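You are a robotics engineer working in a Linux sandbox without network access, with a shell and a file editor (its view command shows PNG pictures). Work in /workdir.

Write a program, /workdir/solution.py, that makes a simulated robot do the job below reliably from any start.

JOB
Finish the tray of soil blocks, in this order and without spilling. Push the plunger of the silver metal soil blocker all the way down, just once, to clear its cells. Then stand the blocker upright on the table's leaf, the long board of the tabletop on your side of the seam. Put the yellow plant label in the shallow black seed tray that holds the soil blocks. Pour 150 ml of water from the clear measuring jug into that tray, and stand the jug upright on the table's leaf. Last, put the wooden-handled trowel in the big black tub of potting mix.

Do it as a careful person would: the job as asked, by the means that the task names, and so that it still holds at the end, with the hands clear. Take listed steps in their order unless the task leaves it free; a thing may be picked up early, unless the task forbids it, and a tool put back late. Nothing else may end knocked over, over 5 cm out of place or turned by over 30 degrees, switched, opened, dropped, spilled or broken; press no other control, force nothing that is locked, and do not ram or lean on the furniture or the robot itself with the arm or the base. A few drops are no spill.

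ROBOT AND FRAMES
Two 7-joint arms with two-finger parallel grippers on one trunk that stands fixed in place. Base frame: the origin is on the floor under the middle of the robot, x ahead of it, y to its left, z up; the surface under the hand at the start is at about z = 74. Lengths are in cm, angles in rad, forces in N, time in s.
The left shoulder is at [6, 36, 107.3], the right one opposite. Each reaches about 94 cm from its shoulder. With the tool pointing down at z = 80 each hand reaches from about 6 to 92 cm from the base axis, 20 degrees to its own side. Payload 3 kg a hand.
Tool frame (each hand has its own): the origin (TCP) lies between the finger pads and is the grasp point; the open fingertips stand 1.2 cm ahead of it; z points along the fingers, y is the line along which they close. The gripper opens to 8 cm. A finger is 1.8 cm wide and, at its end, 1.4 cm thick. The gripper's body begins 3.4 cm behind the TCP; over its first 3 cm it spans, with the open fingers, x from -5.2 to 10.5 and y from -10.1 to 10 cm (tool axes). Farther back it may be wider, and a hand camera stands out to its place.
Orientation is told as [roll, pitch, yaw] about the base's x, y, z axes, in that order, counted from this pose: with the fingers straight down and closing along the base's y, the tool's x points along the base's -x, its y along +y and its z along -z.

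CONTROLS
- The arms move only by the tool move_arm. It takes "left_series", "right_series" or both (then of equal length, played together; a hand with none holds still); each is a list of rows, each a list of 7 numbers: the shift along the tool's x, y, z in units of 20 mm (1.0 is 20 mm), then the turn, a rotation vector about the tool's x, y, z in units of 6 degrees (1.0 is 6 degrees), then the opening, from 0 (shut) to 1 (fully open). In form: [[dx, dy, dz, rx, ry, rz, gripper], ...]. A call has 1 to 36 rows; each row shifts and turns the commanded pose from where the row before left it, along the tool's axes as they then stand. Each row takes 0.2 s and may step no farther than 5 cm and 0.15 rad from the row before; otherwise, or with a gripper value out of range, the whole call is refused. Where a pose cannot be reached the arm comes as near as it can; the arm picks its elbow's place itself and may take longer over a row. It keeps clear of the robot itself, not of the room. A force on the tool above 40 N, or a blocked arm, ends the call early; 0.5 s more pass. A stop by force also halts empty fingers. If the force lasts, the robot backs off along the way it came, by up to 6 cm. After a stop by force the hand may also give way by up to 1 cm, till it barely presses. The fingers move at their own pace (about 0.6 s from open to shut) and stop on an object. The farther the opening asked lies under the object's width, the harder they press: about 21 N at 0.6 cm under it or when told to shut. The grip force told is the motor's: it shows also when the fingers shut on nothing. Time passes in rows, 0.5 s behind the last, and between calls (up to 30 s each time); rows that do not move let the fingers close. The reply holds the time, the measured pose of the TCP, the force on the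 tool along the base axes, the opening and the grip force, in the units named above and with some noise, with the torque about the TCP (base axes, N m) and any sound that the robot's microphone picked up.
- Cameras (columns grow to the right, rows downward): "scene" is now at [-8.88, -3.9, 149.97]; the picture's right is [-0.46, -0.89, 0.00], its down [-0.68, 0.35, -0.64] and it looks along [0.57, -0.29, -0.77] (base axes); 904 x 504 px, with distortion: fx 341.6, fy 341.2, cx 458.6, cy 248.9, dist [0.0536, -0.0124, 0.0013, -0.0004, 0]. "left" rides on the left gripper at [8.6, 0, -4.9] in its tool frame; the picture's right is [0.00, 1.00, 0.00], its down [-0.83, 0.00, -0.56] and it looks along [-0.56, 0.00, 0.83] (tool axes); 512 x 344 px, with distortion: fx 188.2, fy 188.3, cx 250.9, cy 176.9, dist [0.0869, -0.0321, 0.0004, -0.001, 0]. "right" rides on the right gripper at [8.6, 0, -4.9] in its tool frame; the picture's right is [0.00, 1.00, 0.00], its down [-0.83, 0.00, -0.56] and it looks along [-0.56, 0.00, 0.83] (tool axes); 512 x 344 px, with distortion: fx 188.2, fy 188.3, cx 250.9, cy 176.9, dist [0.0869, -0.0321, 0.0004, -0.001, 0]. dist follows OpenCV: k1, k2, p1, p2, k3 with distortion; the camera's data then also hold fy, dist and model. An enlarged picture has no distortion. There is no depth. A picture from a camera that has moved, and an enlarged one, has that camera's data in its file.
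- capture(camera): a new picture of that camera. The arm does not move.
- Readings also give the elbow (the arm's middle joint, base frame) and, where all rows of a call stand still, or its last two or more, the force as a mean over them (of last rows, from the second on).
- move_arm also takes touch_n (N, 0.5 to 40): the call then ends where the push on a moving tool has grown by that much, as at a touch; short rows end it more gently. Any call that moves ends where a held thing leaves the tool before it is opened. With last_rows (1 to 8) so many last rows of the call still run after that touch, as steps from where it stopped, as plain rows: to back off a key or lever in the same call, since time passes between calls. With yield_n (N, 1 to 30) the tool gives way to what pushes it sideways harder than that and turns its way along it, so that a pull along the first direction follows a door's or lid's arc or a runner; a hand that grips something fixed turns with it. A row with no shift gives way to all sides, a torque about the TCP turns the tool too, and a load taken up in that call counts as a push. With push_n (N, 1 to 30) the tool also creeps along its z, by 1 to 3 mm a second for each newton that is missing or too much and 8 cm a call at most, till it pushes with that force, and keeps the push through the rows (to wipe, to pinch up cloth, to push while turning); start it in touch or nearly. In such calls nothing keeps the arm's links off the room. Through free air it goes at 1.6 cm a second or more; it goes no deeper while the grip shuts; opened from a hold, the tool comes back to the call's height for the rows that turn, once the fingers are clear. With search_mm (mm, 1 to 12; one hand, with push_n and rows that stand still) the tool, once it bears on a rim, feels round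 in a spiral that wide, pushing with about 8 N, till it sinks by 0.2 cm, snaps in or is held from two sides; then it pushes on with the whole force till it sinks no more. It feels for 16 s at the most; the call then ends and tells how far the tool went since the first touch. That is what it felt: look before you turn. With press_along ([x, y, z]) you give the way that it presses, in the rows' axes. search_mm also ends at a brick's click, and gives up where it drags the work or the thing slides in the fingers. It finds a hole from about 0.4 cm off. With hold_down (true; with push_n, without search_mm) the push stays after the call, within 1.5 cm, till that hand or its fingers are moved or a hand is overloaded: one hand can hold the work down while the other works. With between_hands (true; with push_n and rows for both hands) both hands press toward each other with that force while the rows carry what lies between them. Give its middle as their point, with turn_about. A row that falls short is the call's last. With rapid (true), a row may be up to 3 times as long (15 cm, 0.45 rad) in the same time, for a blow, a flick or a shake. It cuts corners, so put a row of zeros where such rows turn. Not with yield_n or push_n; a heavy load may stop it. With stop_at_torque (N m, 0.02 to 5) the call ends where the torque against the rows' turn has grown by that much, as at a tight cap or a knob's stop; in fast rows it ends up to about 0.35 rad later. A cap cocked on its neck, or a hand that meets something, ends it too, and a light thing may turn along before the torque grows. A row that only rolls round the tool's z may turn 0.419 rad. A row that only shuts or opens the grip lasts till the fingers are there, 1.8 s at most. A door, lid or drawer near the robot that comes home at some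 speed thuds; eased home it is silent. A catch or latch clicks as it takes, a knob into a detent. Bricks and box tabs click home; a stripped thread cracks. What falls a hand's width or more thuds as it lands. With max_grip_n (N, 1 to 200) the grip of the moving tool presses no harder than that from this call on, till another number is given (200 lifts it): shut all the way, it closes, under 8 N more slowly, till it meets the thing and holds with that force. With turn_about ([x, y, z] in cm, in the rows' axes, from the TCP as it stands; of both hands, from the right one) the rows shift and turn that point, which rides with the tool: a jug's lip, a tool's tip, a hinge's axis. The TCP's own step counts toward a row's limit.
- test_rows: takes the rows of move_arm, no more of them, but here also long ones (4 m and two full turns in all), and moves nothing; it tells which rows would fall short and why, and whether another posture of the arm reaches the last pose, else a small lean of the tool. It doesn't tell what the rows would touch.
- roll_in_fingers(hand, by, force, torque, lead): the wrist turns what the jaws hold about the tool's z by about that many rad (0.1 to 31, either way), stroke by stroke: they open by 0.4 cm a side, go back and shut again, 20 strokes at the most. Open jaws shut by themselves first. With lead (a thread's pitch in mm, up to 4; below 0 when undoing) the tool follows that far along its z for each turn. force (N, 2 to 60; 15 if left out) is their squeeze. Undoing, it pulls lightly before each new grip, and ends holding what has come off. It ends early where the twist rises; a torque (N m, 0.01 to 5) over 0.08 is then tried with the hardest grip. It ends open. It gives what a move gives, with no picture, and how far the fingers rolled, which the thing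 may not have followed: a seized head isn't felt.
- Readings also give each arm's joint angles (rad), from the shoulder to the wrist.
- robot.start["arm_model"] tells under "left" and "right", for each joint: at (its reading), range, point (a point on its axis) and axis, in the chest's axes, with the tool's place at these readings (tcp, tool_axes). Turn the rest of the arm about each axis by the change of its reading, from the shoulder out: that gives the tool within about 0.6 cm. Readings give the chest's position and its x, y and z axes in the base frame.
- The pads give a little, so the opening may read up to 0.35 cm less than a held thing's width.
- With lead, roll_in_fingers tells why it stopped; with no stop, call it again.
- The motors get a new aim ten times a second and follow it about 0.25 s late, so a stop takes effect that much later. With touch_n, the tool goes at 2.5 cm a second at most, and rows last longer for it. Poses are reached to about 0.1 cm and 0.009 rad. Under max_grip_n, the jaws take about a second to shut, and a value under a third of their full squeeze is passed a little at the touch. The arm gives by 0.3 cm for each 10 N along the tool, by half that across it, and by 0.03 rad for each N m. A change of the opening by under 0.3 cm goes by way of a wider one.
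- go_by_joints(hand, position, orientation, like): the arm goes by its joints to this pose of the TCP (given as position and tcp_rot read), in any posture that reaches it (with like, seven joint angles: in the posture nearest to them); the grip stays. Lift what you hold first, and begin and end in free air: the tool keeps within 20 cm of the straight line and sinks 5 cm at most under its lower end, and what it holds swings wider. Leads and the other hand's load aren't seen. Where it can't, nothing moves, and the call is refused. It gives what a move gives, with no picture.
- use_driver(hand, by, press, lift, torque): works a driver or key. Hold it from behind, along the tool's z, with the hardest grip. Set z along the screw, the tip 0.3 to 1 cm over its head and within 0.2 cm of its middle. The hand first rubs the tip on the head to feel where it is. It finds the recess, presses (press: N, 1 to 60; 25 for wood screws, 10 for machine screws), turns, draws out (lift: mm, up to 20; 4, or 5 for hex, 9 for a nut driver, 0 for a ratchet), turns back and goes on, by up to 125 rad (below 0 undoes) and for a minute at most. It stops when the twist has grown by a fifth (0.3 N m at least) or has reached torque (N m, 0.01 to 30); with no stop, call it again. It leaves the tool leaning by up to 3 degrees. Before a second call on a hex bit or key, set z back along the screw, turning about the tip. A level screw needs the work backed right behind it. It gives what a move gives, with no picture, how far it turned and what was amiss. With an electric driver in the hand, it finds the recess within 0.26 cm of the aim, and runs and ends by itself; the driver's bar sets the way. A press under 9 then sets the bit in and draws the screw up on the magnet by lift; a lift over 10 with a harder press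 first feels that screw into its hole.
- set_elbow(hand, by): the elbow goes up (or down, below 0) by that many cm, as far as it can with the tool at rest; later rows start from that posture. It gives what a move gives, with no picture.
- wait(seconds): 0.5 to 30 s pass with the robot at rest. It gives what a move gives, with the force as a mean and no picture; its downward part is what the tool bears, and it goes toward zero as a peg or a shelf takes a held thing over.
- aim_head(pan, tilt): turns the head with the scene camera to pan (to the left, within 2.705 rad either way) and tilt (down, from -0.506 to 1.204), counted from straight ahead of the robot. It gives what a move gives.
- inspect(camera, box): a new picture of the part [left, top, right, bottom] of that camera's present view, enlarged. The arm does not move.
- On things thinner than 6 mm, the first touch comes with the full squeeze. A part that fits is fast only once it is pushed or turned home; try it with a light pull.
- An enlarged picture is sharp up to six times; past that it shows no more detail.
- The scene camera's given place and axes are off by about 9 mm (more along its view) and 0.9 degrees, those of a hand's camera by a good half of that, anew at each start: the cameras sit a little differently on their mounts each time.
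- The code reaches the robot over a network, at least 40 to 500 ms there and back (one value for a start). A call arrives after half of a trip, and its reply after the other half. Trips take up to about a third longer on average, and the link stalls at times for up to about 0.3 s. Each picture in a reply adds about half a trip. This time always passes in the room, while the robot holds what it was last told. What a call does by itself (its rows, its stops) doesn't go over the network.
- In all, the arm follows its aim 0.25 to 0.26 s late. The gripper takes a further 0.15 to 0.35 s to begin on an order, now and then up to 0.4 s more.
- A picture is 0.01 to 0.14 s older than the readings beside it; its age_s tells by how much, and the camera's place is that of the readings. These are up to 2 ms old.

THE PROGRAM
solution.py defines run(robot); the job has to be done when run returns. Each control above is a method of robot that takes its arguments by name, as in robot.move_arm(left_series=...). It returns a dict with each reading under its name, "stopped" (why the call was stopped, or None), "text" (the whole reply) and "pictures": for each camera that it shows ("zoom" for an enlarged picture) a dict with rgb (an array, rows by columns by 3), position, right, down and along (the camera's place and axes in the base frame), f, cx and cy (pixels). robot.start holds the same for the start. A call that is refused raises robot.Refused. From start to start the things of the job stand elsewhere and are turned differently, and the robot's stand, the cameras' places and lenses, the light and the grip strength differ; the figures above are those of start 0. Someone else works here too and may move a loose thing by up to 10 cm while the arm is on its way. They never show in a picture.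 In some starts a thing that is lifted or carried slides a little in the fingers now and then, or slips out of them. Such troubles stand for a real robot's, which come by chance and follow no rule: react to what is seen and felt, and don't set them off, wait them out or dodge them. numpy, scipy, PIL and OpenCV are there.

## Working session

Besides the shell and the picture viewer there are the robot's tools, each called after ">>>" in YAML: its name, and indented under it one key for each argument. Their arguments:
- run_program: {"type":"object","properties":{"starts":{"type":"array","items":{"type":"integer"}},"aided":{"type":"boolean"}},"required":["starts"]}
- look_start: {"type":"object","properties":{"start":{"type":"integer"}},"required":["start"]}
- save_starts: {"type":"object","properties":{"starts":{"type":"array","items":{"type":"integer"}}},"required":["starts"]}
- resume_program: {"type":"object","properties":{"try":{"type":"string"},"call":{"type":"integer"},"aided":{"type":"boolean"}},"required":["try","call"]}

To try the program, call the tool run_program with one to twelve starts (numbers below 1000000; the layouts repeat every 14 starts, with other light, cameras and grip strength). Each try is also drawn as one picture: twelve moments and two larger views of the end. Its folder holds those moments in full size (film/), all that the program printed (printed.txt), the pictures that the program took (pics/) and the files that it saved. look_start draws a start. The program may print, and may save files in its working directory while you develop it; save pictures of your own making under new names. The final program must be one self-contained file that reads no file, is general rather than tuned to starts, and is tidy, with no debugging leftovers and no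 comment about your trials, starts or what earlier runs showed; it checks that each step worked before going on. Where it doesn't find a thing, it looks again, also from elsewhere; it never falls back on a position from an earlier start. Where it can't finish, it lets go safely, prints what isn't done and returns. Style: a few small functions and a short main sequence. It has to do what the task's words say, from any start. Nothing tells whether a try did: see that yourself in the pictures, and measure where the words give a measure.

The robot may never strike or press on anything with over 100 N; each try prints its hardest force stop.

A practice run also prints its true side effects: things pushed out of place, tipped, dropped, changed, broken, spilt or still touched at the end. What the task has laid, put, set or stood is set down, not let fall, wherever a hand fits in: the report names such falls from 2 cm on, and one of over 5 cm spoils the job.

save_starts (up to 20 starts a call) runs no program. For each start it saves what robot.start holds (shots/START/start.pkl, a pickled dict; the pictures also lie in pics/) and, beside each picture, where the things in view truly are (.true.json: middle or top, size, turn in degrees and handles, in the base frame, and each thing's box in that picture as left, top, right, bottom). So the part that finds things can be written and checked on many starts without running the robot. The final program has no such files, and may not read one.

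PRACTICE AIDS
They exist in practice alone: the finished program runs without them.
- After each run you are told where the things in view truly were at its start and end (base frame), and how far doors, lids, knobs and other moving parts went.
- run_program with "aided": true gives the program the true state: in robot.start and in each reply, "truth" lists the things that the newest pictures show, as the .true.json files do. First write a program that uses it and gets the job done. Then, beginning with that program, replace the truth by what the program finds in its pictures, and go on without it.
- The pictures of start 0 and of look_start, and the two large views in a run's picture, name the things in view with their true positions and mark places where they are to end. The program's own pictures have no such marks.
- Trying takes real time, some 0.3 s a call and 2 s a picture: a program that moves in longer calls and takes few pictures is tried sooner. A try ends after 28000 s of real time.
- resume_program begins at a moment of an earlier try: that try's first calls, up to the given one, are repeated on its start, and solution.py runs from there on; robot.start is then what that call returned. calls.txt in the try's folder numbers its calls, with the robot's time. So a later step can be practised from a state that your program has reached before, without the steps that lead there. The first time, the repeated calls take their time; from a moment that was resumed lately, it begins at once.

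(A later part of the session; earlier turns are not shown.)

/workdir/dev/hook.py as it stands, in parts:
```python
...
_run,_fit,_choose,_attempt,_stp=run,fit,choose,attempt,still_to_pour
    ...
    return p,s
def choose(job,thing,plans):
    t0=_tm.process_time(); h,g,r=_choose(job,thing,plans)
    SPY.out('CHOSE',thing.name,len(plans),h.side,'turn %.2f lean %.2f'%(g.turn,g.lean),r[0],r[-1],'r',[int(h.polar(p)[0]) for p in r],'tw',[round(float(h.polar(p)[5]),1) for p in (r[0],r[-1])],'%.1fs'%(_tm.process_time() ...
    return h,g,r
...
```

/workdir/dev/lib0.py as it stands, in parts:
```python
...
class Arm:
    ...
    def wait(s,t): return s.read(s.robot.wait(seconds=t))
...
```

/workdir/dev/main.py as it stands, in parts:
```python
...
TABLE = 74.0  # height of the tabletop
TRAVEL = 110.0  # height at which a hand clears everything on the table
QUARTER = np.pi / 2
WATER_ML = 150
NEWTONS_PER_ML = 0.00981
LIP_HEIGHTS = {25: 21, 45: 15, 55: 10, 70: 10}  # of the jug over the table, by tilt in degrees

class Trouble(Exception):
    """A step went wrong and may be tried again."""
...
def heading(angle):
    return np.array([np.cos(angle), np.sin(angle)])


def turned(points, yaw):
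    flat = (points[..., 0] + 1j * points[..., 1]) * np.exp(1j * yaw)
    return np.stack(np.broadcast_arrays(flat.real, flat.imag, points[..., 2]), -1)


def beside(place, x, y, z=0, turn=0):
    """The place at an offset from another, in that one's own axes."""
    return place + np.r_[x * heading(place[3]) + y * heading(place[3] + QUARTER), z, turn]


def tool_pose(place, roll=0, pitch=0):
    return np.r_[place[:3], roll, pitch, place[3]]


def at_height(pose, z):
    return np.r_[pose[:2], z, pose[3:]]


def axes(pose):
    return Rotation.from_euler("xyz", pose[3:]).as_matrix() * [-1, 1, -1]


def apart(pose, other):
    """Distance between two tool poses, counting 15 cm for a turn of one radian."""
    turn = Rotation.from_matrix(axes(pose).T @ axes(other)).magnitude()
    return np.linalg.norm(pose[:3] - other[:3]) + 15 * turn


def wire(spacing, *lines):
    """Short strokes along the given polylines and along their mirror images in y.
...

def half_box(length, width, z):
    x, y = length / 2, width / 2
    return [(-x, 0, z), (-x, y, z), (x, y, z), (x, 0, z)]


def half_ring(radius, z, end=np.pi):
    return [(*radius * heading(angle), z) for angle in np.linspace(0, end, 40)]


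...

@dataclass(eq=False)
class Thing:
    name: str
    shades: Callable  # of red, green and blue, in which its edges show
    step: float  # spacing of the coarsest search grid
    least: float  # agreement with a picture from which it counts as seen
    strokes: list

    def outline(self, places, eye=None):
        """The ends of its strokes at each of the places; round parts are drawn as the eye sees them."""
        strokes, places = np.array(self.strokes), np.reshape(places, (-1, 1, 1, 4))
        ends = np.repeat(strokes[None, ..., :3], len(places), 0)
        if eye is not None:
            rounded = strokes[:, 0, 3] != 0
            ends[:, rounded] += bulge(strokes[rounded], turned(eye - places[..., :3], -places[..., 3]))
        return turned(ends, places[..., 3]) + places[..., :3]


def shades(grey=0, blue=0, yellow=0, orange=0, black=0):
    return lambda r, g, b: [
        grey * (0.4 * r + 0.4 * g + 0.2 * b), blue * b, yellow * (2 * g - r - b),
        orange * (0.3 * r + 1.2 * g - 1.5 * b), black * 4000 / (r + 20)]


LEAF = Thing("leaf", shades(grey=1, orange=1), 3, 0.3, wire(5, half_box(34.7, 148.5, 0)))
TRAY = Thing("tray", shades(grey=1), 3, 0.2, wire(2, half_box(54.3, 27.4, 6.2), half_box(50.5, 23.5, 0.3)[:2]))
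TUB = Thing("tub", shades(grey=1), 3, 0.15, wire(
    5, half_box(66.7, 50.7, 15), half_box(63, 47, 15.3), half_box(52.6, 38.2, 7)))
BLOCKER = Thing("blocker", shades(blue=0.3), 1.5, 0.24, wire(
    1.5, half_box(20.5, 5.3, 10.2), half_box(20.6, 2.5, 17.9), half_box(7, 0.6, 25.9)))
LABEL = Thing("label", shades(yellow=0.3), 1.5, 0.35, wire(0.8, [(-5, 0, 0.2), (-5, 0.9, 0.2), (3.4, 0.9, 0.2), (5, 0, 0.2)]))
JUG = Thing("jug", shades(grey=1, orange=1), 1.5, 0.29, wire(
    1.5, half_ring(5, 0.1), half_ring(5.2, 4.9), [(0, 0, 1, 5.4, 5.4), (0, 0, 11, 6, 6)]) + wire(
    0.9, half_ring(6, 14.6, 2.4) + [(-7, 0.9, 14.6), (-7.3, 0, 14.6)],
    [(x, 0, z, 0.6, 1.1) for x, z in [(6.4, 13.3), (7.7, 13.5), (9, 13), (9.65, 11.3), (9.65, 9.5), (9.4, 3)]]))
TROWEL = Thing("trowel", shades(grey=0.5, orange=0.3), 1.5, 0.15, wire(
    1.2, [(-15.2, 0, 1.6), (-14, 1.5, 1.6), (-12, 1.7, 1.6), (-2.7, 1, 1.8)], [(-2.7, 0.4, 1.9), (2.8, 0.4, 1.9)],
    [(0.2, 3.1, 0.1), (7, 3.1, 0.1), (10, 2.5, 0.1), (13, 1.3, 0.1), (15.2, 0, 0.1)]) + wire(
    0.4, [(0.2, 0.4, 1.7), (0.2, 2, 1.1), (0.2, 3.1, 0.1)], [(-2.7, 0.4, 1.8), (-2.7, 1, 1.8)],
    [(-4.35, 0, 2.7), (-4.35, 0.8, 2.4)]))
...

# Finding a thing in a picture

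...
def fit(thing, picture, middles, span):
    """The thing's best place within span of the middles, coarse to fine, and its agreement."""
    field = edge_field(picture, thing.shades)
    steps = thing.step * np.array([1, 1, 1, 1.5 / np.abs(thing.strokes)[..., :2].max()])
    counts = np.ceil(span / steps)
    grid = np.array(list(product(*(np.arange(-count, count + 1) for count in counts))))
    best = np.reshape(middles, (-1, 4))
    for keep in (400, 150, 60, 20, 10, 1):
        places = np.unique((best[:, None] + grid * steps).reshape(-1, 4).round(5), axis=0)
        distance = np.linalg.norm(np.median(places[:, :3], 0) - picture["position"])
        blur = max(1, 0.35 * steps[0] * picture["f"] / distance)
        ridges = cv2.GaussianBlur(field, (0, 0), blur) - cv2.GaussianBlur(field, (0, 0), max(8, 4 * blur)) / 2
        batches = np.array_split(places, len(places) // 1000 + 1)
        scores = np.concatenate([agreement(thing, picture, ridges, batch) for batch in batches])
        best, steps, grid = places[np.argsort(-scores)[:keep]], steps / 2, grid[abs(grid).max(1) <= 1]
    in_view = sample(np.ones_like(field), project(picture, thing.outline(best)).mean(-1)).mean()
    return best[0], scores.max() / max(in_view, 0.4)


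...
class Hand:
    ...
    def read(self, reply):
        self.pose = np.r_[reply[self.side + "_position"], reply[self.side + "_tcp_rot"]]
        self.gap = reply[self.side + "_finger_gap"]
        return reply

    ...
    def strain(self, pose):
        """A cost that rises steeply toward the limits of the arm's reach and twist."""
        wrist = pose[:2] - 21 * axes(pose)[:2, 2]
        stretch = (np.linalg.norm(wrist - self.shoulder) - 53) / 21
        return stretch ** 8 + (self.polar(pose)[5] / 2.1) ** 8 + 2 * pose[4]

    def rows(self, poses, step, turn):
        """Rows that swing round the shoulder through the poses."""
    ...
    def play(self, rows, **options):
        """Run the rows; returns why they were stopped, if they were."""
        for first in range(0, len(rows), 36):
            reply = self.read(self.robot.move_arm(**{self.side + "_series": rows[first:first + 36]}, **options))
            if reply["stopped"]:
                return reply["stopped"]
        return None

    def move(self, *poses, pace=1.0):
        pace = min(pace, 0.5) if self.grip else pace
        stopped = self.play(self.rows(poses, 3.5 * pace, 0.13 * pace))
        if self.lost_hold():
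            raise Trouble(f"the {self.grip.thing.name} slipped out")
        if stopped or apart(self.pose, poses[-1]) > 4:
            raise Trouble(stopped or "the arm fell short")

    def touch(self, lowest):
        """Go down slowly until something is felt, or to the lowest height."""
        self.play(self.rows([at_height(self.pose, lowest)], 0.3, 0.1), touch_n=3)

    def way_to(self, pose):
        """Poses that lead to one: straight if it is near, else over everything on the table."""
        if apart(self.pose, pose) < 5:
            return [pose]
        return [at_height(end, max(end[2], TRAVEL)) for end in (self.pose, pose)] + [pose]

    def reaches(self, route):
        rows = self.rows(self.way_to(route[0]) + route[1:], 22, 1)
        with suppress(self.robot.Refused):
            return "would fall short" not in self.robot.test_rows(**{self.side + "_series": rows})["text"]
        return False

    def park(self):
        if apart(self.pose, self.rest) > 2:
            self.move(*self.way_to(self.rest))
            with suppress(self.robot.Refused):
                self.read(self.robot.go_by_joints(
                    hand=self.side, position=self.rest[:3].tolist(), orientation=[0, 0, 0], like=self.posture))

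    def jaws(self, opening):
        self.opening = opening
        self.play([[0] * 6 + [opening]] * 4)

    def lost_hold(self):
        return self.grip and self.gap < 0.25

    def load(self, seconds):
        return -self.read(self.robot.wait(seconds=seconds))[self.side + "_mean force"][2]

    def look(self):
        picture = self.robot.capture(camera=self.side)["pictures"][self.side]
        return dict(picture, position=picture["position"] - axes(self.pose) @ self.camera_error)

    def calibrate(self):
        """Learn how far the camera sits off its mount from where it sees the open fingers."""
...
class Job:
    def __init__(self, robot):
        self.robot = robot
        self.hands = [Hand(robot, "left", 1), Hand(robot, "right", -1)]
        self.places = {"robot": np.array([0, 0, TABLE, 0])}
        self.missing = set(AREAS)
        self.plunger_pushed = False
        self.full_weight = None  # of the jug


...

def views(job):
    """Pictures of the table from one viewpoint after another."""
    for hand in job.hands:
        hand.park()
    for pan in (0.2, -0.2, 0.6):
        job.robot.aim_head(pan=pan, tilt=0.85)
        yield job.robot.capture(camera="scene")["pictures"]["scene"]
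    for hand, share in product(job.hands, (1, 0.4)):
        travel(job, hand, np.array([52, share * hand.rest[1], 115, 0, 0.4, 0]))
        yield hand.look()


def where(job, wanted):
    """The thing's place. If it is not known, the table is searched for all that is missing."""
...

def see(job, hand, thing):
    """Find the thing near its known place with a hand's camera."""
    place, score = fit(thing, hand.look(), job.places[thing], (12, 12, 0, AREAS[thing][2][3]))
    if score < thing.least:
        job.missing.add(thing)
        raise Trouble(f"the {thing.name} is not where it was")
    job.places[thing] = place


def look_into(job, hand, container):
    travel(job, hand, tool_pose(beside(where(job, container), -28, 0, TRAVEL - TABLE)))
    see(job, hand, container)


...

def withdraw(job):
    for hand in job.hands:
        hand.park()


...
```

```bash
cd /workdir; awk '/STEP water_tray/,/TROUBLE/' runs/017_start116/spy.txt | sed -e 's/ q \[[^]]*\]//' -e 's/stops so far[^|]*//' | cut -c1-120 | grep -v "every row" | grep -v " wait " | grep -v CHOSE| sed -n '10,22p;36,60p'; awk '/STEP stand_blocker/,/STEP lay/' runs/017_start119/spy.txt | sed -e 's/ q \[[^]]*\]//' -e 's/stops so far[^|]*//' | cut -c1-120 | grep -v "every row" | tail -18
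```

```text
FIT check_unmoved/pick jug [30.62 13.64 74.    0.32] q 0.40 err [-0.29 -0.15 -2.75] 0.1s
  #70 move l 158.7 [38.57, 16.76, 85.63] [0.004, 0.0, -1.257] [-0.96, -0.19, 0.41] gap 4.91 26.6 
  #71 move l 160.6 [38.61, 16.66, 88.38] [0.004, -0.001, -1.253] [0.1, 0.4, -5.5] gap 4.83 23.9 
      TRUE measuring jug [32.8, 14.7, 83.7] 18.0 1
  #72 move l 163.3 [38.82, 16.8, 105.39] [-0.007, 0.0, -1.253] [0.2, 0.5, -4.6] gap 4.79 23.1 
      TRUE measuring jug [33.0, 14.9, 100.6] 18.0 2
  #73 move l 168.3 [50.74, 13.08, 109.97] [0.002, -0.002, -0.098] [0.0, -0.3, -4.9] gap 4.79 23.1 
      TRUE measuring jug [50.2, 7.0, 105.2] 84.0 2
FIT see/look_into tray [80.46 10.27 74.   -0.1 ] q 0.43 err [-0.94 -0.73 -1.46] 0.3s
  #76 move l 177.1 [78.57, 13.62, 101.18] [0.431, -0.004, -1.656] [0.1, -0.3, -5.2] gap 4.79 23.2 
      TRUE measuring jug [75.1, 13.9, 94.3] -5.0 27
  #77 move l 179.6 [76.48, 13.81, 97.59] [0.78, -0.002, -1.658] [-0.1, -0.3, -4.2] gap 4.79 23.0 
      TRUE measuring jug [75.6, 13.9, 89.9] -5.0 47
  #93 move l 299.6 [73.7, 13.9, 95.42] [1.046, 0.002, -1.67] [0.7, -0.1, -4.3] gap 4.79 23.5 
      TRUE measuring jug [74.8, 13.8, 87.7] -6.0 62
LACK 52.1 tilt 59.9 full 5.020
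  #96 move l 311.2 [73.37, 13.98, 95.77] [1.084, -0.002, -1.663] [0.0, 0.1, -4.3] gap 4.79 23.0 
      TRUE measuring jug [74.8, 13.8, 88.1] -5.0 64
LACK 6.3 tilt 61.9 full 5.020
  #99 move l 342.4 [73.32, 13.93, 95.78] [1.08, 0.0, -1.663] [0.0, 0.4, -3.1] gap 4.79 23.2 
LACK -0.9 tilt 61.9 full 5.020
  #102 move l 380.7 [63.48, 12.2, 108.15] [0.21, 0.002, -0.836] [-0.6, 0.3, -2.8] gap 4.73 21.2 
      TRUE measuring jug [60.1, 9.1, 100.9] 40.0 16
  #103 move l 384.4 [50.7, 13.24, 109.97] [0.004, -0.002, -0.1] [-0.8, -0.4, -3.5] gap 4.73 26.5 
      TRUE measuring jug [50.2, 7.3, 103.8] 82.0 4
LACK 0.2 tilt 0.2 full 5.020
  #106 move l 422.6 [43.74, 48.38, 91.33] [0.001, -0.005, -1.59] [-0.1, -0.4, -3.4] gap 4.71 26.9 
      TRUE measuring jug [37.8, 48.4, 85.2] -4.0 4
  #107 move l 425.9 [43.77, 48.42, 87.8] [0.0, -0.005, -1.59] [0.0, -0.4, -3.4] gap 4.71 26.4 stopped in row 13 (left ha
      TRUE measuring jug [37.8, 48.5, 81.6] -4.0 4
  #108 move l 427.8 [43.78, 48.42, 87.8] [0.0, -0.005, -1.599] [0.12, -0.03, -0.54] gap 8.01 0.1 
      TRUE measuring jug [38.2, 48.4, 81.2] -4.0 0
  #109 move l 429.7 [43.79, 48.34, 97.94] [0.002, -0.005, -1.599] [0.7, 0.0, 0.4] gap 8.01 0.0 
FIT see/put jug [36.76 49.14 76.4  -0.19] q 0.28 err [ 0.25  0.62 -6.88] 0.5s
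TROUBLE Trouble('the jug is not where it was')
  #29 move l 72.3 [69.34, 11.69, 99.43] [-0.007, 0.002, -0.024] [-0.16, 0.19, -0.05] gap 0.61 35.2 
  #30 move l 74.6 [69.22, 11.63, 102.53] [0.003, 0.0, -0.024] [0.6, 0.8, -6.0] gap 0.61 35.0 
      TRUE soil blocker [69.1, 13.8, 86.4] 179.0 7
  #31 move l 76.6 [69.35, 11.7, 109.99] [0.005, 0.0, -0.024] [0.4, 0.5, -7.3] gap 0.6 34.6 
      TRUE soil blocker [69.2, 13.9, 93.8] 179.0 8
CHOSE blocker 8 left turn 0.00 lean 0.00 [ 35.09  78.01 110.     0.     0.    -0.01] [35.09 78.01 99.6   0.    0.   -0.0
  #33 move l 85.1 [54.59, 65.08, 109.7] [0.0, 0.0, -0.011] [-0.6, -0.1, -6.8] gap 0.61 35.2 
      TRUE soil blocker [54.4, 67.9, 93.6] 179.0 10
  #34 move l 90.0 [35.23, 78.04, 105.39] [-0.004, 0.002, -0.005] [-0.6, 0.3, -6.9] gap 0.61 34.8 
      TRUE soil blocker [34.9, 80.7, 89.4] 180.0 9
  #35 move l 95.5 [35.17, 78.0, 99.29] [-0.007, 0.0, -0.005] [1.1, 0.2, -4.9] gap 0.61 35.4 stopped in row 23 (left hand
      TRUE soil blocker [34.8, 80.8, 83.3] 180.0 10
  #36 move l 98.0 [35.17, 78.04, 99.33] [-0.008, 0.002, -0.005] [-0.2, 0.28, -0.75] gap 4.78 0.2 
      TRUE soil blocker [35.0, 81.5, 82.9] 179.0 5
  #37 move l 100.1 [35.05, 78.09, 109.47] [-0.007, 0.0, -0.005] [-0.5, 0.8, 0.3] gap 4.79 0.1 
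      TRUE soil blocker [35.0, 82.3, 82.7] 180.0 0
FIT see/put blocker [34.89 82.27 73.69 -0.01] q 0.46 err [-0.11 -0.03 -0.68] 0.3s
STEP lay_label
```

```bash
cd /workdir; python3 - <<'E'
s=open('dev/main.py').read()
def sub(a,b,new):
    global s
    i=s.index(a); j=s.index(b,i) if b else len(s); s=s[:i]+new+s[j:]
sub("def half_box(","def half_ring(",'''def half_box(length, width, z, bevel=0):
    x, y = length / 2, width / 2
    return [(-x, 0, z), (-x, y - bevel, z), (bevel - x, y, z), (x - bevel, y, z), (x, y - bevel, z), (x, 0, z)]


''')
sub('TRAY = Thing(','TUB = Thing(','''TRAY = Thing("tray", shades(black=1), 3, 0.24, wire(
    1.5, half_box(54.3, 27.4, 6.2, 1.4), half_box(50.5, 23.5, 0.3)[:2]) + wire(3, half_box(52.2, 25.3, 6.3, 1)))
''')
sub("def axes(pose)","def axes(pose)",'''def raised(pose, by):
    return at_height(pose, pose[2] + by)


''')
sub("def apart(","def apart(",'''def shifted(pose, x, y, z):
    """The tool pose moved along its own axes."""
    return pose + np.r_[axes(pose) @ [x, y, z], 0, 0, 0]


''')
sub("@dataclass\nclass Grip","# Finding a thing in a picture",'''@dataclass(eq=False)
class Grip:
    thing: Thing
    along: float  # where the fingers close, on the thing's own x
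    height: float
    width: float  # of what is then between the fingers
    lift: float  # how high over the table it is carried
    turn: float
    lean: float = 0
    opening: float = 0.6

    def pose(self, place, up=0):
        """The tool pose that holds the thing at a place, or that far above it."""
        return tool_pose(beside(place, self.along, 0, self.height + up, self.turn), pitch=self.lean)

    def place(self, pose):
        """Where the thing is when it is held at a tool pose."""
        return beside(np.r_[pose[:3], pose[5] - self.turn], -self.along, 0, -self.height)


BY_STEM = [Grip(BLOCKER, 0, 24, 0.6, 11, turn) for turn in (0, np.pi)]
BY_EDGES = [Grip(LABEL, -2.5 * np.cos(turn), 0.2, 1.7, 18, turn) for turn in (0, np.pi)]
FINGERTIPS_ON_LABEL = [Grip(LABEL, 0, 0.4, 0, 0, eighth * np.pi / 4, lean=0.6) for eighth in range(8)]
BY_HANDLE = [Grip(JUG, 8, 11.4, 4.85, 20, turn, opening=1) for turn in (-QUARTER, QUARTER)]
BY_NECK = [Grip(TROWEL, -1.25, 0.3, 0.85, 22, turn, lean) for turn in (0, np.pi) for lean in (0, 0.25, 0.5)]


''')
s=s.replace('''        self.gap = reply[self.side + "_finger_gap"]
''','''        self.gap, self.weight = reply[self.side + "_finger_gap"], -reply[self.side + "_contact_force"][2]
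''')
sub("    def lost_hold(self)","    def load(self",'''    def shut_on(self, grip):
        self.jaws(0)
        if abs(self.gap - grip.width) > 0.4:
            self.grip = None
            self.jaws(grip.opening)
            raise Trouble(f"the fingers missed the {grip.thing.name}")

    def lost_hold(self):
        return self.grip and self.gap < 0.25 and self.weight < 3

''')
sub("        self.plunger_pushed = False","def views(job)",'''        self.failed_grips = []
        self.plunger_pushed = self.poured = False
        self.full_weight = None  # of the jug

    def other(self, hand):
        return self.hands[hand is self.hands[0]]


def withdraw(job):
    for hand in job.hands:
        hand.park()


def travel(job, hand, pose):
    job.other(hand).park()
    hand.move(*hand.way_to(pose))


''')
s=s.replace('''    for hand in job.hands:
        hand.park()
    for pan in''','''    withdraw(job)
    for pan in''')
sub("def see(job","def see(job",'''def find_afresh(job, thing):
    job.missing.add(thing)
    return where(job, thing)


''')
sub("def look_into(",None,'''def look_into(job, container):
    place = where(job, container)
    hand = min(job.hands, key=lambda hand: np.linalg.norm(place[:2] - hand.shoulder))
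    travel(job, hand, tool_pose(beside(place, -28, 0, TRAVEL - TABLE)))
    see(job, hand, container)


def check_unmoved(job, hand, thing):
    if fit(thing, hand.look(), job.places[thing], (1, 1, 0, 0))[1] < 0.8 * thing.least:
        raise Trouble(f"the {thing.name} is no longer under the fingers")


def lies_within(job, thing, target):
    place = where(job, target)
    points = turned(thing.outline(where(job, thing))[0] - place[:3], -place[3])
    return all(abs(points).max((0, 1))[:2] < target.half_size())


# Picking and placing

def choose(job, plans):
    """Of the (hand, grip, route) plans in reach, the one with the least strain and most room."""
    thing = plans[0][1].thing
    others = np.concatenate([other.outline(place).reshape(-1, 3) for other, place in job.places.items()
                             if other not in (thing, LEAF, "robot")])

    def crowding(pose):
        """A cost for other things within 5 cm of the box round the gripper's body."""
        outside = abs((others - pose[:3]) @ axes(pose) - [2.65, 0, -16.7]) - [7.85, 10.1, 13.3]
        return max(0, 5 - outside.max(1).min()) ** 2 / 2

    def cost(plan):
        hand, grip, route = plan
        length = sum(map(apart, [hand.pose] + route, route))
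        room = np.linalg.norm(others[:, :2] - grip.place(route[-1])[:2], axis=1).min()
        awkwardness = sum(hand.strain(pose) + crowding(pose) for pose in route)
        return length / 50 + 100 / (1 + room) + awkwardness + 3 * job.failed_grips.count((hand, grip)) ** 2

    for hand, grip, route in sorted(plans, key=cost)[:40]:
        if hand.reaches(route):
            return hand, grip, route
    raise Trouble(f"no arm can make the move with the {thing.name}")


def best_route(job, hand, routes):
    return choose(job, [(hand, hand.grip, route) for route in routes])[2]


def approach(job, grips, onward):
    """Bring a hand over a thing, looking again until it is right above it; returns the plan."""
    thing, looking = grips[0].thing, None
    for _ in range(6):
        place = where(job, thing)
        hand, grip, (above, *route) = choose(job, [
            (hand, grip, [grip.pose(place, 10.5), grip.pose(place), *rest])
            for hand, grip in product(job.hands, grips) for rest in onward(grip, place)])
        there = hand is looking and apart(hand.pose, above) < 3
        hand.opening = grip.opening
        travel(job, hand, above)
        if there:
            return hand, grip, route
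        see(job, hand, thing)
        looking = hand
    raise Trouble(f"the hand did not come to rest over the {thing.name}")


def ways_up(job, grip, place):
    """Routes that lift the thing, first drawing it out if it lies under the tub's rim."""
    tub, exits = where(job, TUB), [place]
    under = turned(grip.thing.outline(place) - tub[:3], -tub[3])[..., 0].max() + TUB.half_size()[0] + 3.5
    if grip.thing is TROWEL and 0 < under < 20:
        exits = [place + beside(tub, -under, aside) - tub for aside in (-10, 0, 10, 20)]
    return [[grip.pose(clear, 3.5), grip.pose(clear, grip.lift)] for clear in exits]


def ways_down(job, grip, target, offsets):
    """Routes that lower the thing at one of the offsets from the target."""
    poses = [grip.pose(beside(where(job, target), *offset)) for offset in offsets]
    return [[at_height(pose, TABLE + grip.height + grip.lift), raised(pose, 6), pose] for pose in poses]


def pick(job, grips, ways_on):
    """Lift a thing with a hand and grip that can go on along one of the given ways."""
    hand, grip, (pose, low, high, *_) = approach(job, grips, lambda grip, place: [
        up + rest for up, rest in product(ways_up(job, grip, place), ways_on(job, grip))])
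    job.failed_grips.append((hand, grip))
    hand.touch(pose[2])
    if hand.pose[2] > pose[2] + 2:
        raise Trouble(f"the hand met something above the {grip.thing.name}")
    check_unmoved(job, hand, grip.thing)
    hand.shut_on(grip)
    job.failed_grips.clear()
    hand.grip, hand.source = grip, pose
    hand.move(raised(pose, 3.5), pace=0.15)
    hand.move(low, high)
    return hand


def release(job, hand, height):
    grip, hand.grip = hand.grip, None
    job.places[grip.thing] = grip.place(at_height(hand.pose, height))
    hand.jaws(grip.opening)
    hand.move(raised(hand.pose, 10), pace=0.5)


def put(job, hand, target, ways):
    """Set the held thing down along one of the ways, and see that it stays on the target."""
    thing = hand.grip.thing
    *route, pose = best_route(job, hand, ways(job, hand.grip))
    hand.move(*route)
    hand.touch(pose[2] - 4.5)
    if hand.pose[2] > pose[2] + 4.5:
        raise Trouble(f"something is in the way of the {thing.name}")
    release(job, hand, pose[2])
    see(job, hand, thing)
    if not lies_within(job, thing, target):
        raise Trouble(f"the {thing.name} did not stay where it was put")


def put_back(job):
    """Leave both hands empty: what is still held goes back to where it was taken."""
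    for hand in job.hands:
        if hand.grip and not hand.lost_hold():
            with suppress(Trouble):
                travel(job, hand, raised(hand.source, 6))
            hand.touch(hand.source[2] - 2)
        if hand.grip:
            release(job, hand, hand.source[2])


# The soil blocker

def clear_blocker(job):
    if job.plunger_pushed:
        raise Trouble("the plunger may be pushed only once")
    find_afresh(job, BLOCKER)
    hand, _, (pose,) = approach(job, BY_STEM, lambda grip, place: [[]])
    hand.jaws(0)
    hand.touch(pose[2] + 1.5)
    top = hand.pose
    if not 2.4 < top[2] - pose[2] < 4.6:
        raise Trouble("the fingertips missed the plunger")
    check_unmoved(job, hand, BLOCKER)
    job.plunger_pushed = True
    hand.play(hand.rows([raised(top, -5)], 0.5, 0.1))
    hand.play([[0] * 7] * 8, push_n=22)
    # The plates meet the tray before the plunger meets its stop; rocking the blocker frees the rest.
    if top[2] - hand.pose[2] < 6:
        for way in (1, -1):
            hand.play([[0, 0, 0, way / 6, 0, 0, 0]] * 14 + [[0] * 7] * 3, push_n=22, turn_about=[0, 2.7, 22])
    depth = top[2] - hand.pose[2]
    hand.move(at_height(hand.pose, top[2] + 3), pace=0.17)
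    if not 4.3 < depth < 6:
        raise Trouble("the plunger did not go all the way down")


def ways_to_leaf_end(job, grip):
    return ways_down(job, grip, LEAF, product([-2], (-46, -41, 41, 46), [0], (0, np.pi)))


def stand_blocker(job):
    find_afresh(job, BLOCKER)
    if not lies_within(job, BLOCKER, LEAF):
        put(job, pick(job, BY_STEM, ways_to_leaf_end), LEAF, ways_to_leaf_end)


# The label

def slide_label_out(job):
    """Slide the label under the fingertips, away from the robot."""
    hand, _, (pose, goal) = approach(job, FINGERTIPS_ON_LABEL, lambda grip, place: [
        [grip.pose(place + [12, aside, 0, 0])] for aside in (-8, 0, 8)])
    hand.jaws(0)
    hand.touch(pose[2])
    check_unmoved(job, hand, LABEL)
    hand.play(hand.rows([at_height(goal, hand.pose[2])], 0.6, 0.1), push_n=4, press_along=(-axes(pose)[2]).tolist())
    hand.move(raised(goal, 10), pace=0.5)


def ways_to_meet(job, grip):
    """Poses over the leaf at which a hand holds the label's free end up toward the other hand."""
    return [[np.array([where(job, LEAF)[0] + 3, y, TABLE + grip.lift, 0, -0.65, yaw])]
            for y in range(-30, 41, 10) for yaw in (-QUARTER, QUARTER)]


def grip_deeper(job, hand):
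    """The label comes off the table by the very fingertips; the other hand holds it for a better grip."""
    helper, grip = job.other(hand), hand.grip
    hand.move(*best_route(job, hand, ways_to_meet(job, hand, grip)))
    near, at_end = (shifted(hand.pose, x, 0, 1.1) + [0, 0, 0, 0, 0, np.pi] for x in (-12, -5.7))
    helper.opening = grip.opening
    try:
        helper.move(*helper.way_to(near))
        helper.move(at_end, pace=0.2)
        helper.shut_on(grip)
        hand.jaws(0.4)
        hand.move(shifted(hand.pose, 0, 0, 1.25), pace=0.1)
        hand.shut_on(grip)
    finally:
        helper.jaws(grip.opening)
        helper.move(near, pace=0.5)
        helper.park()


def ways_into_tray(job, grip):
    """Routes that bring the label in low over the tray's near rim."""
    tray, steps = where(job, TRAY), [(-36, 14), (-30, 9), (-22, 8.8), (-19, 4.8), (-13, 4.5), (-13, 0.5)]
    return [[grip.pose(beside(tray, x, y, z, turn)) for x, z in steps]
            for y in (-3.5, 4.5) for turn in (-QUARTER, QUARTER)]


def lay_label(job):
    place = find_afresh(job, LABEL)
    if min(np.linalg.norm(place[:2] - hand.shoulder) for hand in job.hands) < NEAREST:
        slide_label_out(job)
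        find_afresh(job, LABEL)
    look_into(job, TRAY)
    if not lies_within(job, LABEL, TRAY):
        hand = pick(job, BY_EDGES, ways_to_meet)
        grip_deeper(job, hand)
        put(job, hand, TRAY, ways_into_tray)


# The water

def ways_to_pour(job, grip):
    """Routes that tip the jug about its lip, over the empty near end of the tray."""
    routes = []
    for turn in (0, -0.4, 0.4):
        lip, route = beside(where(job, TRAY), -17, 3, 0, turn), []
        for degrees, height in LIP_HEIGHTS.items():
            tilt = np.radians(degrees)
            back, up = 15 * heading(tilt) - 2.9 * heading(tilt + QUARTER)
            route.append(tool_pose(beside(lip, back, 0, height + up, grip.turn), roll=-np.sign(grip.turn) * tilt))
        routes.append(route)
    return routes


def still_to_pour(job, hand, seconds):
    return WATER_ML - (job.full_weight - hand.load(seconds)) / NEWTONS_PER_ML


def pour(job, hand):
    """Tip the jug a little farther each time, until it has lost the weight of the water."""
    hand.move(best_route(job, hand, ways_to_pour(job, hand.grip))[0])
    see(job, hand, TRAY)
    route = best_route(job, hand, ways_to_pour(job, hand.grip))
    try:
        hand.move(*route[:3], pace=0.4)
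        job.full_weight = job.full_weight or (hand.load(30) + hand.load(30)) / 2
        tilt, lacking = 45, still_to_pour(job, hand, 10)
        while lacking > 4 and tilt < max(LIP_HEIGHTS):
            tilt += np.clip(lacking / 30, 0.25, 3)
            hand.move(np.array([np.interp(tilt, list(LIP_HEIGHTS), values) for values in zip(*route)]), pace=0.15)
            job.robot.wait(seconds=4)
            lacking = still_to_pour(job, hand, 5 if lacking > 100 else 25)
    finally:
        hand.move(*route[2::-1], pace=0.4)
    if still_to_pour(job, hand, 30) > 15:
        raise Trouble("too little water was poured")
    job.poured = True


def ways_to_leaf_middle(job, grip):
    return ways_down(job, grip, LEAF, product([-2], range(-16, 17, 8), [0], QUARTER * np.arange(4)))


def water_tray(job):
    find_afresh(job, JUG)
    if not (job.poured and lies_within(job, JUG, LEAF)):
        hand = pick(job, BY_HANDLE, ways_to_pour)
        if not job.poured:
            pour(job, hand)
        put(job, hand, LEAF, ways_to_leaf_middle)


# The trowel

def ways_into_tub(job, grip):
    return ways_down(job, grip, TUB, product([-9], (-6, 0, 6), [8], (-0.5, 0, 0.5)))


def lay_trowel(job):
    find_afresh(job, TROWEL)
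    look_into(job, TUB)
    if not lies_within(job, TROWEL, TUB):
        put(job, pick(job, BY_NECK, ways_into_tub), TUB, ways_into_tub)


# The whole job

def get_ready(job):
    withdraw(job)
    for hand in job.hands:
        hand.calibrate()


def attempt(job, step):
    """Try a step several times, emptying the hands after each failure; True once it has worked."""
    for _ in range(TRIES):
        try:
            step(job)
            return True
        except (Trouble, job.robot.Refused) as trouble:
            print(f"{step.__name__}: {trouble}")
        with suppress(Trouble, job.robot.Refused):
            put_back(job)
    return False


def run(robot):
    job = Job(robot)
    steps = [get_ready, clear_blocker, stand_blocker, lay_label, water_tray, lay_trowel]
    while steps and attempt(job, steps[0]):
        steps.pop(0)
    if not attempt(job, withdraw):
        steps.append(withdraw)
    print("Not done: " + ", ".join(step.__name__ for step in steps) if steps else "All done.")
''')
s=s.replace("LIP_HEIGHTS = {25: 21,","LIP_HEIGHTS = {22: 29, 27: 20.5,")
s=s.replace("QUARTER = np.pi / 2\n","NEAREST = 29.5  # least distance from its shoulder at which a hand can point straight down\nTRIES = 10\nQUARTER = np.pi / 2\n")
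s=s.replace("1.5 / np.abs(thing.strokes)[..., :2].max()","1.5 / thing.half_size().max()")
s=s.replace("    def outline(self, places, eye=None)","""    def half_size(self):
        return np.abs(self.strokes).max((0, 1))[:2]

    def outline(self, places, eye=None)""")
open('dev/main.py','w').write(s)
E
grep -n "ways_to_meet" dev/main.py; grep -n "wait" runs/017_start121/calls.txt | head -2; python3 - <<'E'
import pickle
d=pickle.load(open('/workdir/shots/0/start.pkl','rb')); print(list(d))
E
```

```text
610:def ways_to_meet(job, grip):
619:    hand.move(*best_route(job, hand, ways_to_meet(job, hand, grip)))
649:        hand = pick(job, BY_EDGES, ways_to_meet)
105:105 279.4 s wait
106:106 310.1 s wait
['stopped', 'text', 'time_s', 'left_position', 'left_tcp_rot', 'left_contact_force', 'left_moment', 'left_finger_gap', 'left_gripper_force', 'left_joint angles', 'left_elbow', 'right_position', 'right_tcp_rot', 'right_contact_force', 'right_moment', 'right_finger_gap', 'right_gripper_force', 'right_joint angles', 'right_elbow', 'chest position', 'chest axes', 'head pan, tilt', 'pictures', 'arm_model']
```

```bash
cd /workdir; python3 - <<'E'
s=open('dev/main.py').read()
i=s.index("def ways_to_meet"); j=s.index("def grip_deeper"); s=s[:i]+s[j:]
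s=s.replace('''    hand.move(*best_route(job, hand, ways_to_meet(job, hand, grip)))
''','''    x, yaw = where(job, LEAF)[0] + 3, np.sign(helper.shoulder[1]) * QUARTER
    spots = [[np.array([x, y, TABLE + grip.lift, 0, -0.65, yaw])] for y in range(-40, 41, 5)]
    hand.move(*best_route(job, hand, spots))
''').replace("pick(job, BY_EDGES, ways_to_meet)","pick(job, BY_EDGES, ways_into_tray)")
s=s.replace("(shifted(hand.pose, x, 0, 1.1) + [0, 0, 0, 0, 0, np.pi] for x in (-12, -5.7))","(shifted(hand.pose, -out, 0, 1.1) + [0, 0, 0, 0, 0, np.pi] for out in (12, 5.7))")
s=s.replace("{22: 29,","{22: 31,").replace("4.85, 20, turn","4.85, 21, turn")
open('dev/main.py','w').write(s)
s=open('dev/hook.py').read().replace("def choose(job,thing,plans):\n","def choose(job,plans):\n    thing=plans[0][1].thing\n").replace("_choose(job,thing,plans)","_choose(job,plans)")
open('dev/hook.py','w').write(s)
E
./mk; wc -l dev/main.py
```

```text
744 dev/main.py
```

>>> run_program:
  starts: [123,119]
  aided: true

```text
start 123: the program ran to its end; ended at 1463 s after 736 calls; force stops 2, the hardest at 40 N; side effects: none; picture: runs/019_start123/film.png
truly, at the start (base frame, cm): soil blocker plunger middle [69.4, 21.8, 85.1], slid to -0.0 (shut 0.0, open 5.3); soil blocker middle [69.3, 21.8, 83.2], turned -180.0 degrees; table leaf top [35.0, 40.0, 74.0], turned 180.0 degrees; plant label middle [22.7, 23.3, 74.1], turned 72.0 degrees; seed tray middle [81.3, 21.0, 77.2], turned 176.0 degrees; measuring jug middle [26.5, 1.2, 81.2], turned 121.0 degrees; garden trowel middle [33.1, -14.7, 74.6], turned -90.0 degrees; mixing tub middle [79.9, -14.5, 81.8], turned 178.0 degrees
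truly, at the end (base frame, cm): soil blocker plunger middle [39.8, 80.0, 84.7], slid to -0.0 (shut 0.0, open 5.3); soil blocker middle [39.8, 80.0, 82.7], turned 178.0 degrees; table leaf top [35.0, 40.0, 74.0], turned 180.0 degrees; plant label middle [67.8, 18.3, 74.5], turned 85.0 degrees; seed tray middle [81.3, 21.0, 77.2], turned 176.0 degrees; measuring jug middle [40.6, 47.1, 81.2], turned -5.0 degrees; garden trowel middle [33.1, -14.7, 74.6], turned -90.0 degrees; mixing tub middle [79.9, -14.5, 81.8], turned 178.0 degrees
truly, parts that move: soil blocker plunger slides from 0 (shut) to 53 (open) mm: -0 at the start, -0 to 53 on the way, -0 at the end
lay_label: no arm can make the move with the label
water_tray: the arm fell short
lay_trowel: no arm can make the move with the trowel
lay_trowel: no arm can make the move with the trowel
lay_trowel: no arm can make the move with the trowel
lay_trowel: no arm can make the move with the trowel
lay_trowel: no arm can make the move with the trowel
lay_trowel: no arm can make the move with the trowel
lay_trowel: no arm can make the move with the trowel
lay_trowel: no arm can make the move with the trowel
lay_trowel: no arm can make the move with the trowel
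lay_trowel: no arm can make the move with the trowel
Not done: lay_trowel

start 119: the program ran to its end; ended at 659 s after 173 calls; force stops 1, the hardest at 40 N; side effects: none; picture: runs/019_start119/film.png
truly, at the start (base frame, cm): soil blocker plunger middle [69.4, 11.8, 85.1], slid to -0.0 (shut 0.0, open 5.3); soil blocker middle [69.3, 11.8, 83.2], turned -180.0 degrees; table leaf top [35.0, 30.0, 74.0], turned 180.0 degrees; plant label middle [48.1, 33.3, 74.1], turned 174.0 degrees; seed tray middle [81.3, 11.0, 77.2], turned 176.0 degrees; measuring jug middle [29.2, -9.2, 81.2], turned -10.0 degrees; garden trowel middle [33.1, -24.7, 74.6], turned -90.0 degrees; mixing tub middle [79.9, -24.5, 81.8], turned 178.0 degrees
truly, at the end (base frame, cm): soil blocker plunger middle [35.8, 76.2, 84.7], slid to -0.0 (shut 0.0, open 5.3); soil blocker middle [35.7, 76.2, 82.7], turned 179.0 degrees; table leaf top [35.0, 30.0, 74.0], turned 180.0 degrees; plant label middle [68.1, 9.0, 74.5], turned 86.0 degrees; seed tray middle [81.3, 11.0, 77.2], turned 176.0 degrees; measuring jug middle [37.0, 46.0, 81.2], turned 2.0 degrees; garden trowel middle [70.3, -24.5, 82.9], turned -92.0 degrees; mixing tub middle [79.9, -24.5, 81.8], turned 178.0 degrees
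truly, parts that move: soil blocker plunger slides from 0 (shut) to 53 (open) mm: -0 at the start, -0 to 53 on the way, -0 at the end
lay_trowel: the trowel slipped out
All done.
```

```bash
cd /workdir; cat > sp <<'E'
#!/bin/bash
# sp run from to [width]
awk "/$2/,/$3/" runs/$1/spy.txt | sed -e 's/stops so far[^|]*//' -e 's/\(\.[0-9][0-9]\)[0-9]/\1/g' -e 's/, / /g' | grep -v "every row" | grep -v " wait " | cut -c1-${4:-150}
E
chmod +x sp; ./sp 019_start123 "STEP lay_label" "STEP water" 170 | awk '/fall short/{n++; if(n>6) next} {print}' | head -70
```

```text
STEP lay_label
  #43 move l 107.6 [47.71 52.04 120.08] [-0.00 -0.00 -0.00] [-0.1 -0.1 0.1] gap 4.83 0.0 q [-0.2 -0.4 -0.1 2.1 -0.0 1.4 -0.3] 
  #44 go_b l 108.8 [47.97 52.04 120.04] [-0.00 -0.00 0.0] [0.1 0.4 0.5] gap 4.83 0.0 q [-0.1 -0.4 -0.3 2.1 -0.1 1.4 -0.3] 
FIT where/find_afresh label [25.   23.48 74.   -1.9 ] q 0.67 err [ 2.3   0.18 -0.74] 0.9s
  #47 right hand would fall short: row 7 8 9 10 (row 7: the arm would meet the other arm; short by 3.6 cm and 0.0 rad; another posture of the arm reaches the last pose)
CHOSE label 48 left turn 1.57 lean 0.60 [25.   23.48 84.9   0.    0.6  -0.33] [37.   31.48 74.4   0.    0.6  -0.33] r [22 22 31] tw [1.0 0.6] 0.0s
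  #49 move l 117.6 [24.74 23.71 85.12] [0.00 0.60 -0.32] [0.1 0.0 0.4] gap 4.83 0.0 q [0.2 -0.1 0.3 2.9 0.2 1.0 0.1] 
FIT see/approach label [22.84 23.34 74.   -1.88] q 0.79 err [0.14 0.04 0.06] 0.2s
CHOSE label 48 left turn 1.57 lean 0.60 [22.84 23.34 84.9   0.    0.6  -0.31] [34.84 31.34 74.4   0.    0.6  -0.31] r [21 21 29] tw [1.1 0.6] 0.0s
  #52 move l 119.5 [22.94 23.26 84.84] [-0.00 0.59 -0.31] [0.1 0.5 0.3] gap 4.83 0.1 q [0.3 -0.1 0.3 2.9 0.2 1.0 0.1] 
  #53 move l 121.6 [22.95 23.26 84.85] [-0.00 0.59 -0.31] [-0.15 -0.27 0.09] gap 0.0 26.6 q [0.3 -0.1 0.3 2.9 0.2 1.0 0.1] 
  #54 move l 128.7 [22.87 23.08 75.68] [-0.00 0.59 -0.31] [0.1 -0.3 1.0] gap 0.0 25.8 q [0.3 0.3 0.3 2.9 0.1 0.6 0.1] stopped in row 31 (left hand): the force on the tool
FIT check_unmoved/slide_label_out label [22.89 23.3  74.   -1.88] q 0.61 err [0.19 0.1  0.06] 0.1s
  #56 move l 133.4 [29.9 26.45 75.51] [-0.00 0.6 -0.31] [0.2 0.2 2.1] gap 0.0 0.1 q [0.2 0.3 0.1 2.7 -0.0 0.7 0.1] | stopped in row 18 (left hand): the force on the tool 
      TRUE plant label [27.1 25.2 74.1] 73.0 0
  #57 move l 135.6 [34.97 31.52 84.4] [0.0 0.6 -0.31] [-0.4 0.0 -0.3] gap 0.0 0.1 q [0.1 0.1 0.1 2.7 -0.1 1.0 -0.1] 
  #58 move l 139.9 [47.94 51.79 119.97] [0.00 0.00 -0.00] [-0.3 -0.1 -0.4] gap 0.0 0.1 q [-0.1 -0.4 -0.2 2.1 -0.1 1.4 -0.3] 
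  #59 go_b l 140.9 [48.0 51.98 119.96] [0.00 0.00 -0.00] [-0.5 0.3 0.1] gap 0.0 0.0 q [-0.1 -0.4 -0.2 2.1 -0.1 1.4 -0.3] 
FIT where/find_afresh label [29.45 25.22 74.   -1.91] q 0.66 err [ 2.35  0.02 -2.55] 0.8s
  #62 move l 146.7 [55.76 22.23 110.16] [-0.00 -0.00 -0.09] [0.7 0.2 -0.7] gap 0.0 0.1 q [0.2 -0.1 0.1 2.1 0.0 1.1 0.2] 
FIT see/look_into tray [81.18 20.9  74.   -0.08] q 0.39 err [-0.12 -0.1  -0.76] 0.4s
  #64 left hand would fall short: row 5 (row 5: joint 2 4 at its end (1 is at the shoulder); short by 2.1 cm and 0.0 rad; another posture of the arm reaches the last pose
CHOSE label 16 left turn 3.14 lean 0.00 [28.62 22.86 84.7   0.    0.    1.23] [68.14 20.98 74.7   0.    0.    4.63] r [26 26 26 26 41 47 55 58 63 63] tw [2.5 -0.6] 0.0s
  #66 move l 153.9 [28.71 23.18 84.77] [0.00 0.0 1.23] [0.6 0.8 0.1] gap 4.81 0.1 q [-0.5 -1.4 1.6 3.0 1.6 1.4 0.9] 
FIT see/approach label [26.92 25.08 74.   -1.87] q 0.77 err [-0.18 -0.12 -0.13] 0.2s
  #68 left hand would fall short: row 8 9 10 11 (row 8: joint 2 4 at its end (1 is at the shoulder); short by 11.5 cm and 0.0 rad; another posture of the arm reaches the 
  #69 left hand would fall short: row 1 2 4 5 (row 1: joint 4 at its end (1 is at the shoulder); short by 2.1 cm and 0.03 rad; another posture of the arm reaches the last
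  #70 left hand would fall short: row 8 9 10 11 (row 8: joint 2 4 at its end (1 is at the shoulder); short by 11.5 cm and 0.0 rad; another posture of the arm reaches the 
  #71 left hand would fall short: row 1 2 4 5 (row 1: joint 4 at its end (1 is at the shoulder); short by 2.1 cm and 0.03 rad; another posture of the arm reaches the last
TROUBLE Trouble('no arm can make the move with the label')
  #84 move l 164.1 [47.79 51.99 120.11] [0.00 0.0 -0.00] [-0.5 0.3 0.5] gap 4.81 0.2 q [-0.9 -0.4 0.4 2.1 0.2 1.4 -0.5] 
  #85 go_b l 166.4 [47.97 51.99 120.01] [0.00 0.00 0.00] [0.2 -0.2 0.3] gap 4.81 0.0 q [-0.1 -0.4 -0.3 2.1 -0.1 1.4 -0.3] 
FIT where/find_afresh label [29.45 25.22 74.   -1.91] q 0.65 err [ 2.35  0.02 -2.55] 0.9s
CHOSE label 48 left turn 1.57 lean 0.60 [29.45 25.22 84.9   0.    0.6  -0.34] [41.45 33.22 74.4   0.    0.6  -0.34] r [25 25 35] tw [0.9 0.5] 0.0s
  #92 move l 175.0 [29.58 25.24 84.98] [-0.00 0.6 -0.34] [0.3 0.1 0.3] gap 4.81 0.1 q [0.2 -0.0 0.2 2.8 0.1 1.0 0.0] 
FIT see/approach label [27.2  25.22 74.   -1.87] q 0.77 err [ 0.1   0.02 -0.13] 0.2s
CHOSE label 48 left turn 1.57 lean 0.60 [27.2  25.22 84.9   0.    0.6  -0.3 ] [39.2  33.22 74.4   0.    0.6  -0.3 ] r [23 23 33] tw [1.0 0.6] 0.0s
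  #95 move l 176.8 [27.3 25.22 84.86] [-0.00 0.59 -0.3] [0.3 -0.6 0.7] gap 4.81 0.0 q [0.2 -0.1 0.2 2.8 0.1 1.0 0.0] 
FIT see/approach label [27.2  25.27 74.   -1.87] q 0.80 err [ 0.1   0.07 -0.13] 0.2s
CHOSE label 48 left turn 1.57 lean 0.60 [27.2  25.27 84.9   0.    0.6  -0.3 ] [39.2  33.27 74.4   0.    0.6  -0.3 ] r [23 23 33] tw [1.0 0.6] 0.0s
  #98 move l 178.6 [27.15 25.23 84.93] [0.00 0.6 -0.29] [0.6 0.9 0.3] gap 4.81 0.0 q [0.2 -0.1 0.2 2.8 0.1 1.0 0.0] 
  #99 move l 180.8 [27.15 25.23 84.93] [0.00 0.6 -0.29] [0.17 -0.04 -0.1] gap 0.01 29.8 q [0.2 -0.1 0.2 2.8 0.1 1.0 0.0] 
  #100 move l 188.2 [27.16 25.24 75.66] [0.00 0.60 -0.29] [0.0 -1.2 0.3] gap 0.01 29.9 q [0.2 0.3 0.2 2.8 0.0 0.7 0.1] | stopped in row 33 (left hand): the force on the t
FIT check_unmoved/slide_label_out label [27.25 25.27 74.   -1.87] q 0.52 err [ 0.15  0.07 -0.13] 0.1s
  #102 move l 194.9 [39.12 33.19 75.52] [-0.00 0.60 -0.29] [-2.7 -3.2 5.1] gap 0.01 29.1 q [0.1 0.4 0.0 2.5 -0.1 0.8 -0.1] 
      TRUE plant label [31.8 27.3 74.1] 72.0 0
  #103 move l 196.8 [39.16 33.28 84.36] [0.00 0.59 -0.29] [0.4 0.4 0.4] gap 0.01 29.6 q [0.1 0.2 0.0 2.5 -0.1 1.1 -0.1] 
  #104 move l 201.0 [48.04 52.21 120.17] [-0.00 0.0 0.00] [-0.2 0.6 0.2] gap 0.01 29.2 q [-0.1 -0.4 -0.2 2.1 -0.1 1.4 -0.3] 
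  #105 go_b l 202.0 [48.04 52.0 120.01] [0.0 0.0 0.00] [0.1 -0.4 -0.2] gap 0.01 29.8 q [-0.1 -0.4 -0.2 2.1 -0.1 1.4 -0.3] 
FIT where/find_afresh label [34.14 27.23 74.   -1.91] q 0.64 err [ 2.34 -0.07 -1.55] 0.8s
  #108 move l 207.6 [53.09 23.22 110.0] [0.00 0.00 -0.08] [0.5 -0.6 0.5] gap 0.01 29.1 q [0.2 -0.2 0.1 2.2 0.0 1.1 0.2] 
FIT see/look_into tray [80.99 20.99 74.   -0.07] q 0.48 err [-0.31 -0.01 -0.17] 0.4s
CHOSE label 16 left turn 0.00 lean 0.00 [34.98 29.59 84.7   0.    0.   -1.91] [67.96 20.94 74.7   0.    0.   -1.64] r [29 29 29 29 41 47 54 57 63 63] tw [-0.9 -0.6] 0.0s
  #111 move l 214.7 [35.01 29.6 84.68] [0.00 0.00 -1.91] [0.9 0.2 0.7] gap 4.76 0.1 q [0.7 -0.2 -0.6 3.0 -0.4 0.3 -1.4] 
FIT see/approach label [31.94 27.28 74.   -1.88] q 0.79 err [ 0.14 -0.02  0.06] 0.2s
CHOSE label 16 left turn 3.14 lean 0.00 [31.17 24.9  84.7   0.    0.    1.26] [67.96 20.94 74.7   0.    0.    4.64] r [27 27 27 27 41 47 54 57 63 63] tw [2.5 -0.6] 0.0s
  #115 move l 223.8 [31.21 24.83 100.44] [0.0 -0.00 1.26] [-0.1 0.7 -0.8] gap 4.76 0.1 q [-0.0 -0.9 0.5 3.0 0.4 1.1 1.3] 
  #116 move l 225.6 [31.11 24.64 84.66] [0.0 -0.00 1.26] [-0.1 -0.5 -0.1] gap 4.76 0.0 q [-0.5 -0.5 1.3 3.0 1.1 0.6 1.0] 
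FIT see/approach label [31.61 27.23 74.   -1.87] q 0.78 err [-0.19 -0.07  0.87] 0.2s
CHOSE label 16 left turn 0.00 lean 0.00 [32.35 29.62 84.7   0.    0.   -1.87] [67.96 20.94 74.7   0.    0.   -1.64] r [27 27 27 27 41 47 54 57 63 63] tw [-0.8 -0.6] 0.0s
  #119 move l 234.4 [32.54 29.8 100.57] [0.00 -0.00 -1.87] [-0.2 -0.6 0.5] gap 4.76 0.0 q [0.4 -0.9 -0.2 3.0 -0.1 1.0 -1.5] 
  #120 move l 237.8 [32.52 29.77 84.73] [0.00 -0.00 -1.87] [-1.1 1.0 0.4] gap 4.76 0.0 q [-0.8 -1.1 1.5 3.0 1.5 1.1 -2.5] 
FIT see/approach label [31.94 27.28 74.   -1.88] q 0.77 err [ 0.14 -0.02  0.06] 0.2s
CHOSE label 16 left turn 0.00 lean 0.00 [32.71 29.66 84.7   0.    0.   -1.88] [67.96 20.94 74.7   0.    0.   -1.64] r [27 27 27 27 41 47 54 57 63 63] tw [-0.9 -0.6] 0.0s
  #123 move l 239.7 [32.72 29.65 84.78] [0.0 0.00 -1.88] [-0.8 0.0 0.1] gap 4.76 0.1 q [-0.8 -1.1 1.5 3.0 1.5 1.1 -2.5] 
  #124 move l 247.2 [32.78 29.69 75.23] [0.0 0.00 -1.88] [0.2 0.3 -0.3] gap 4.76 0.0 q [-1.1 -1.1 2.0 2.9 1.9 1.0 -2.7] | stopped in row 34 (left hand): the force on the 
FIT check_unmoved/pick label [31.89 27.19 74.   -1.88] q 0.72 err [ 0.09 -0.11  0.06] 0.1s
  #126 move l 249.7 [32.77 29.69 75.24] [0.0 0.00 -1.88] [-0.04 -0.33 0.19] gap 1.68 38.4 q [-1.1 -1.1 2.0 2.9 1.9 1.0 -2.7] 
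  #127 move l 251.4 [32.71 29.64 77.68] [0.0 0.00 -1.88] [0.0 0.3 0.4] gap 1.68 37.5 q [-1.0 -1.1 1.9 2.9 1.8 1.0 -2.7] 
      TRUE plant label [31.9 27.2 76.5] 72.0 0
```

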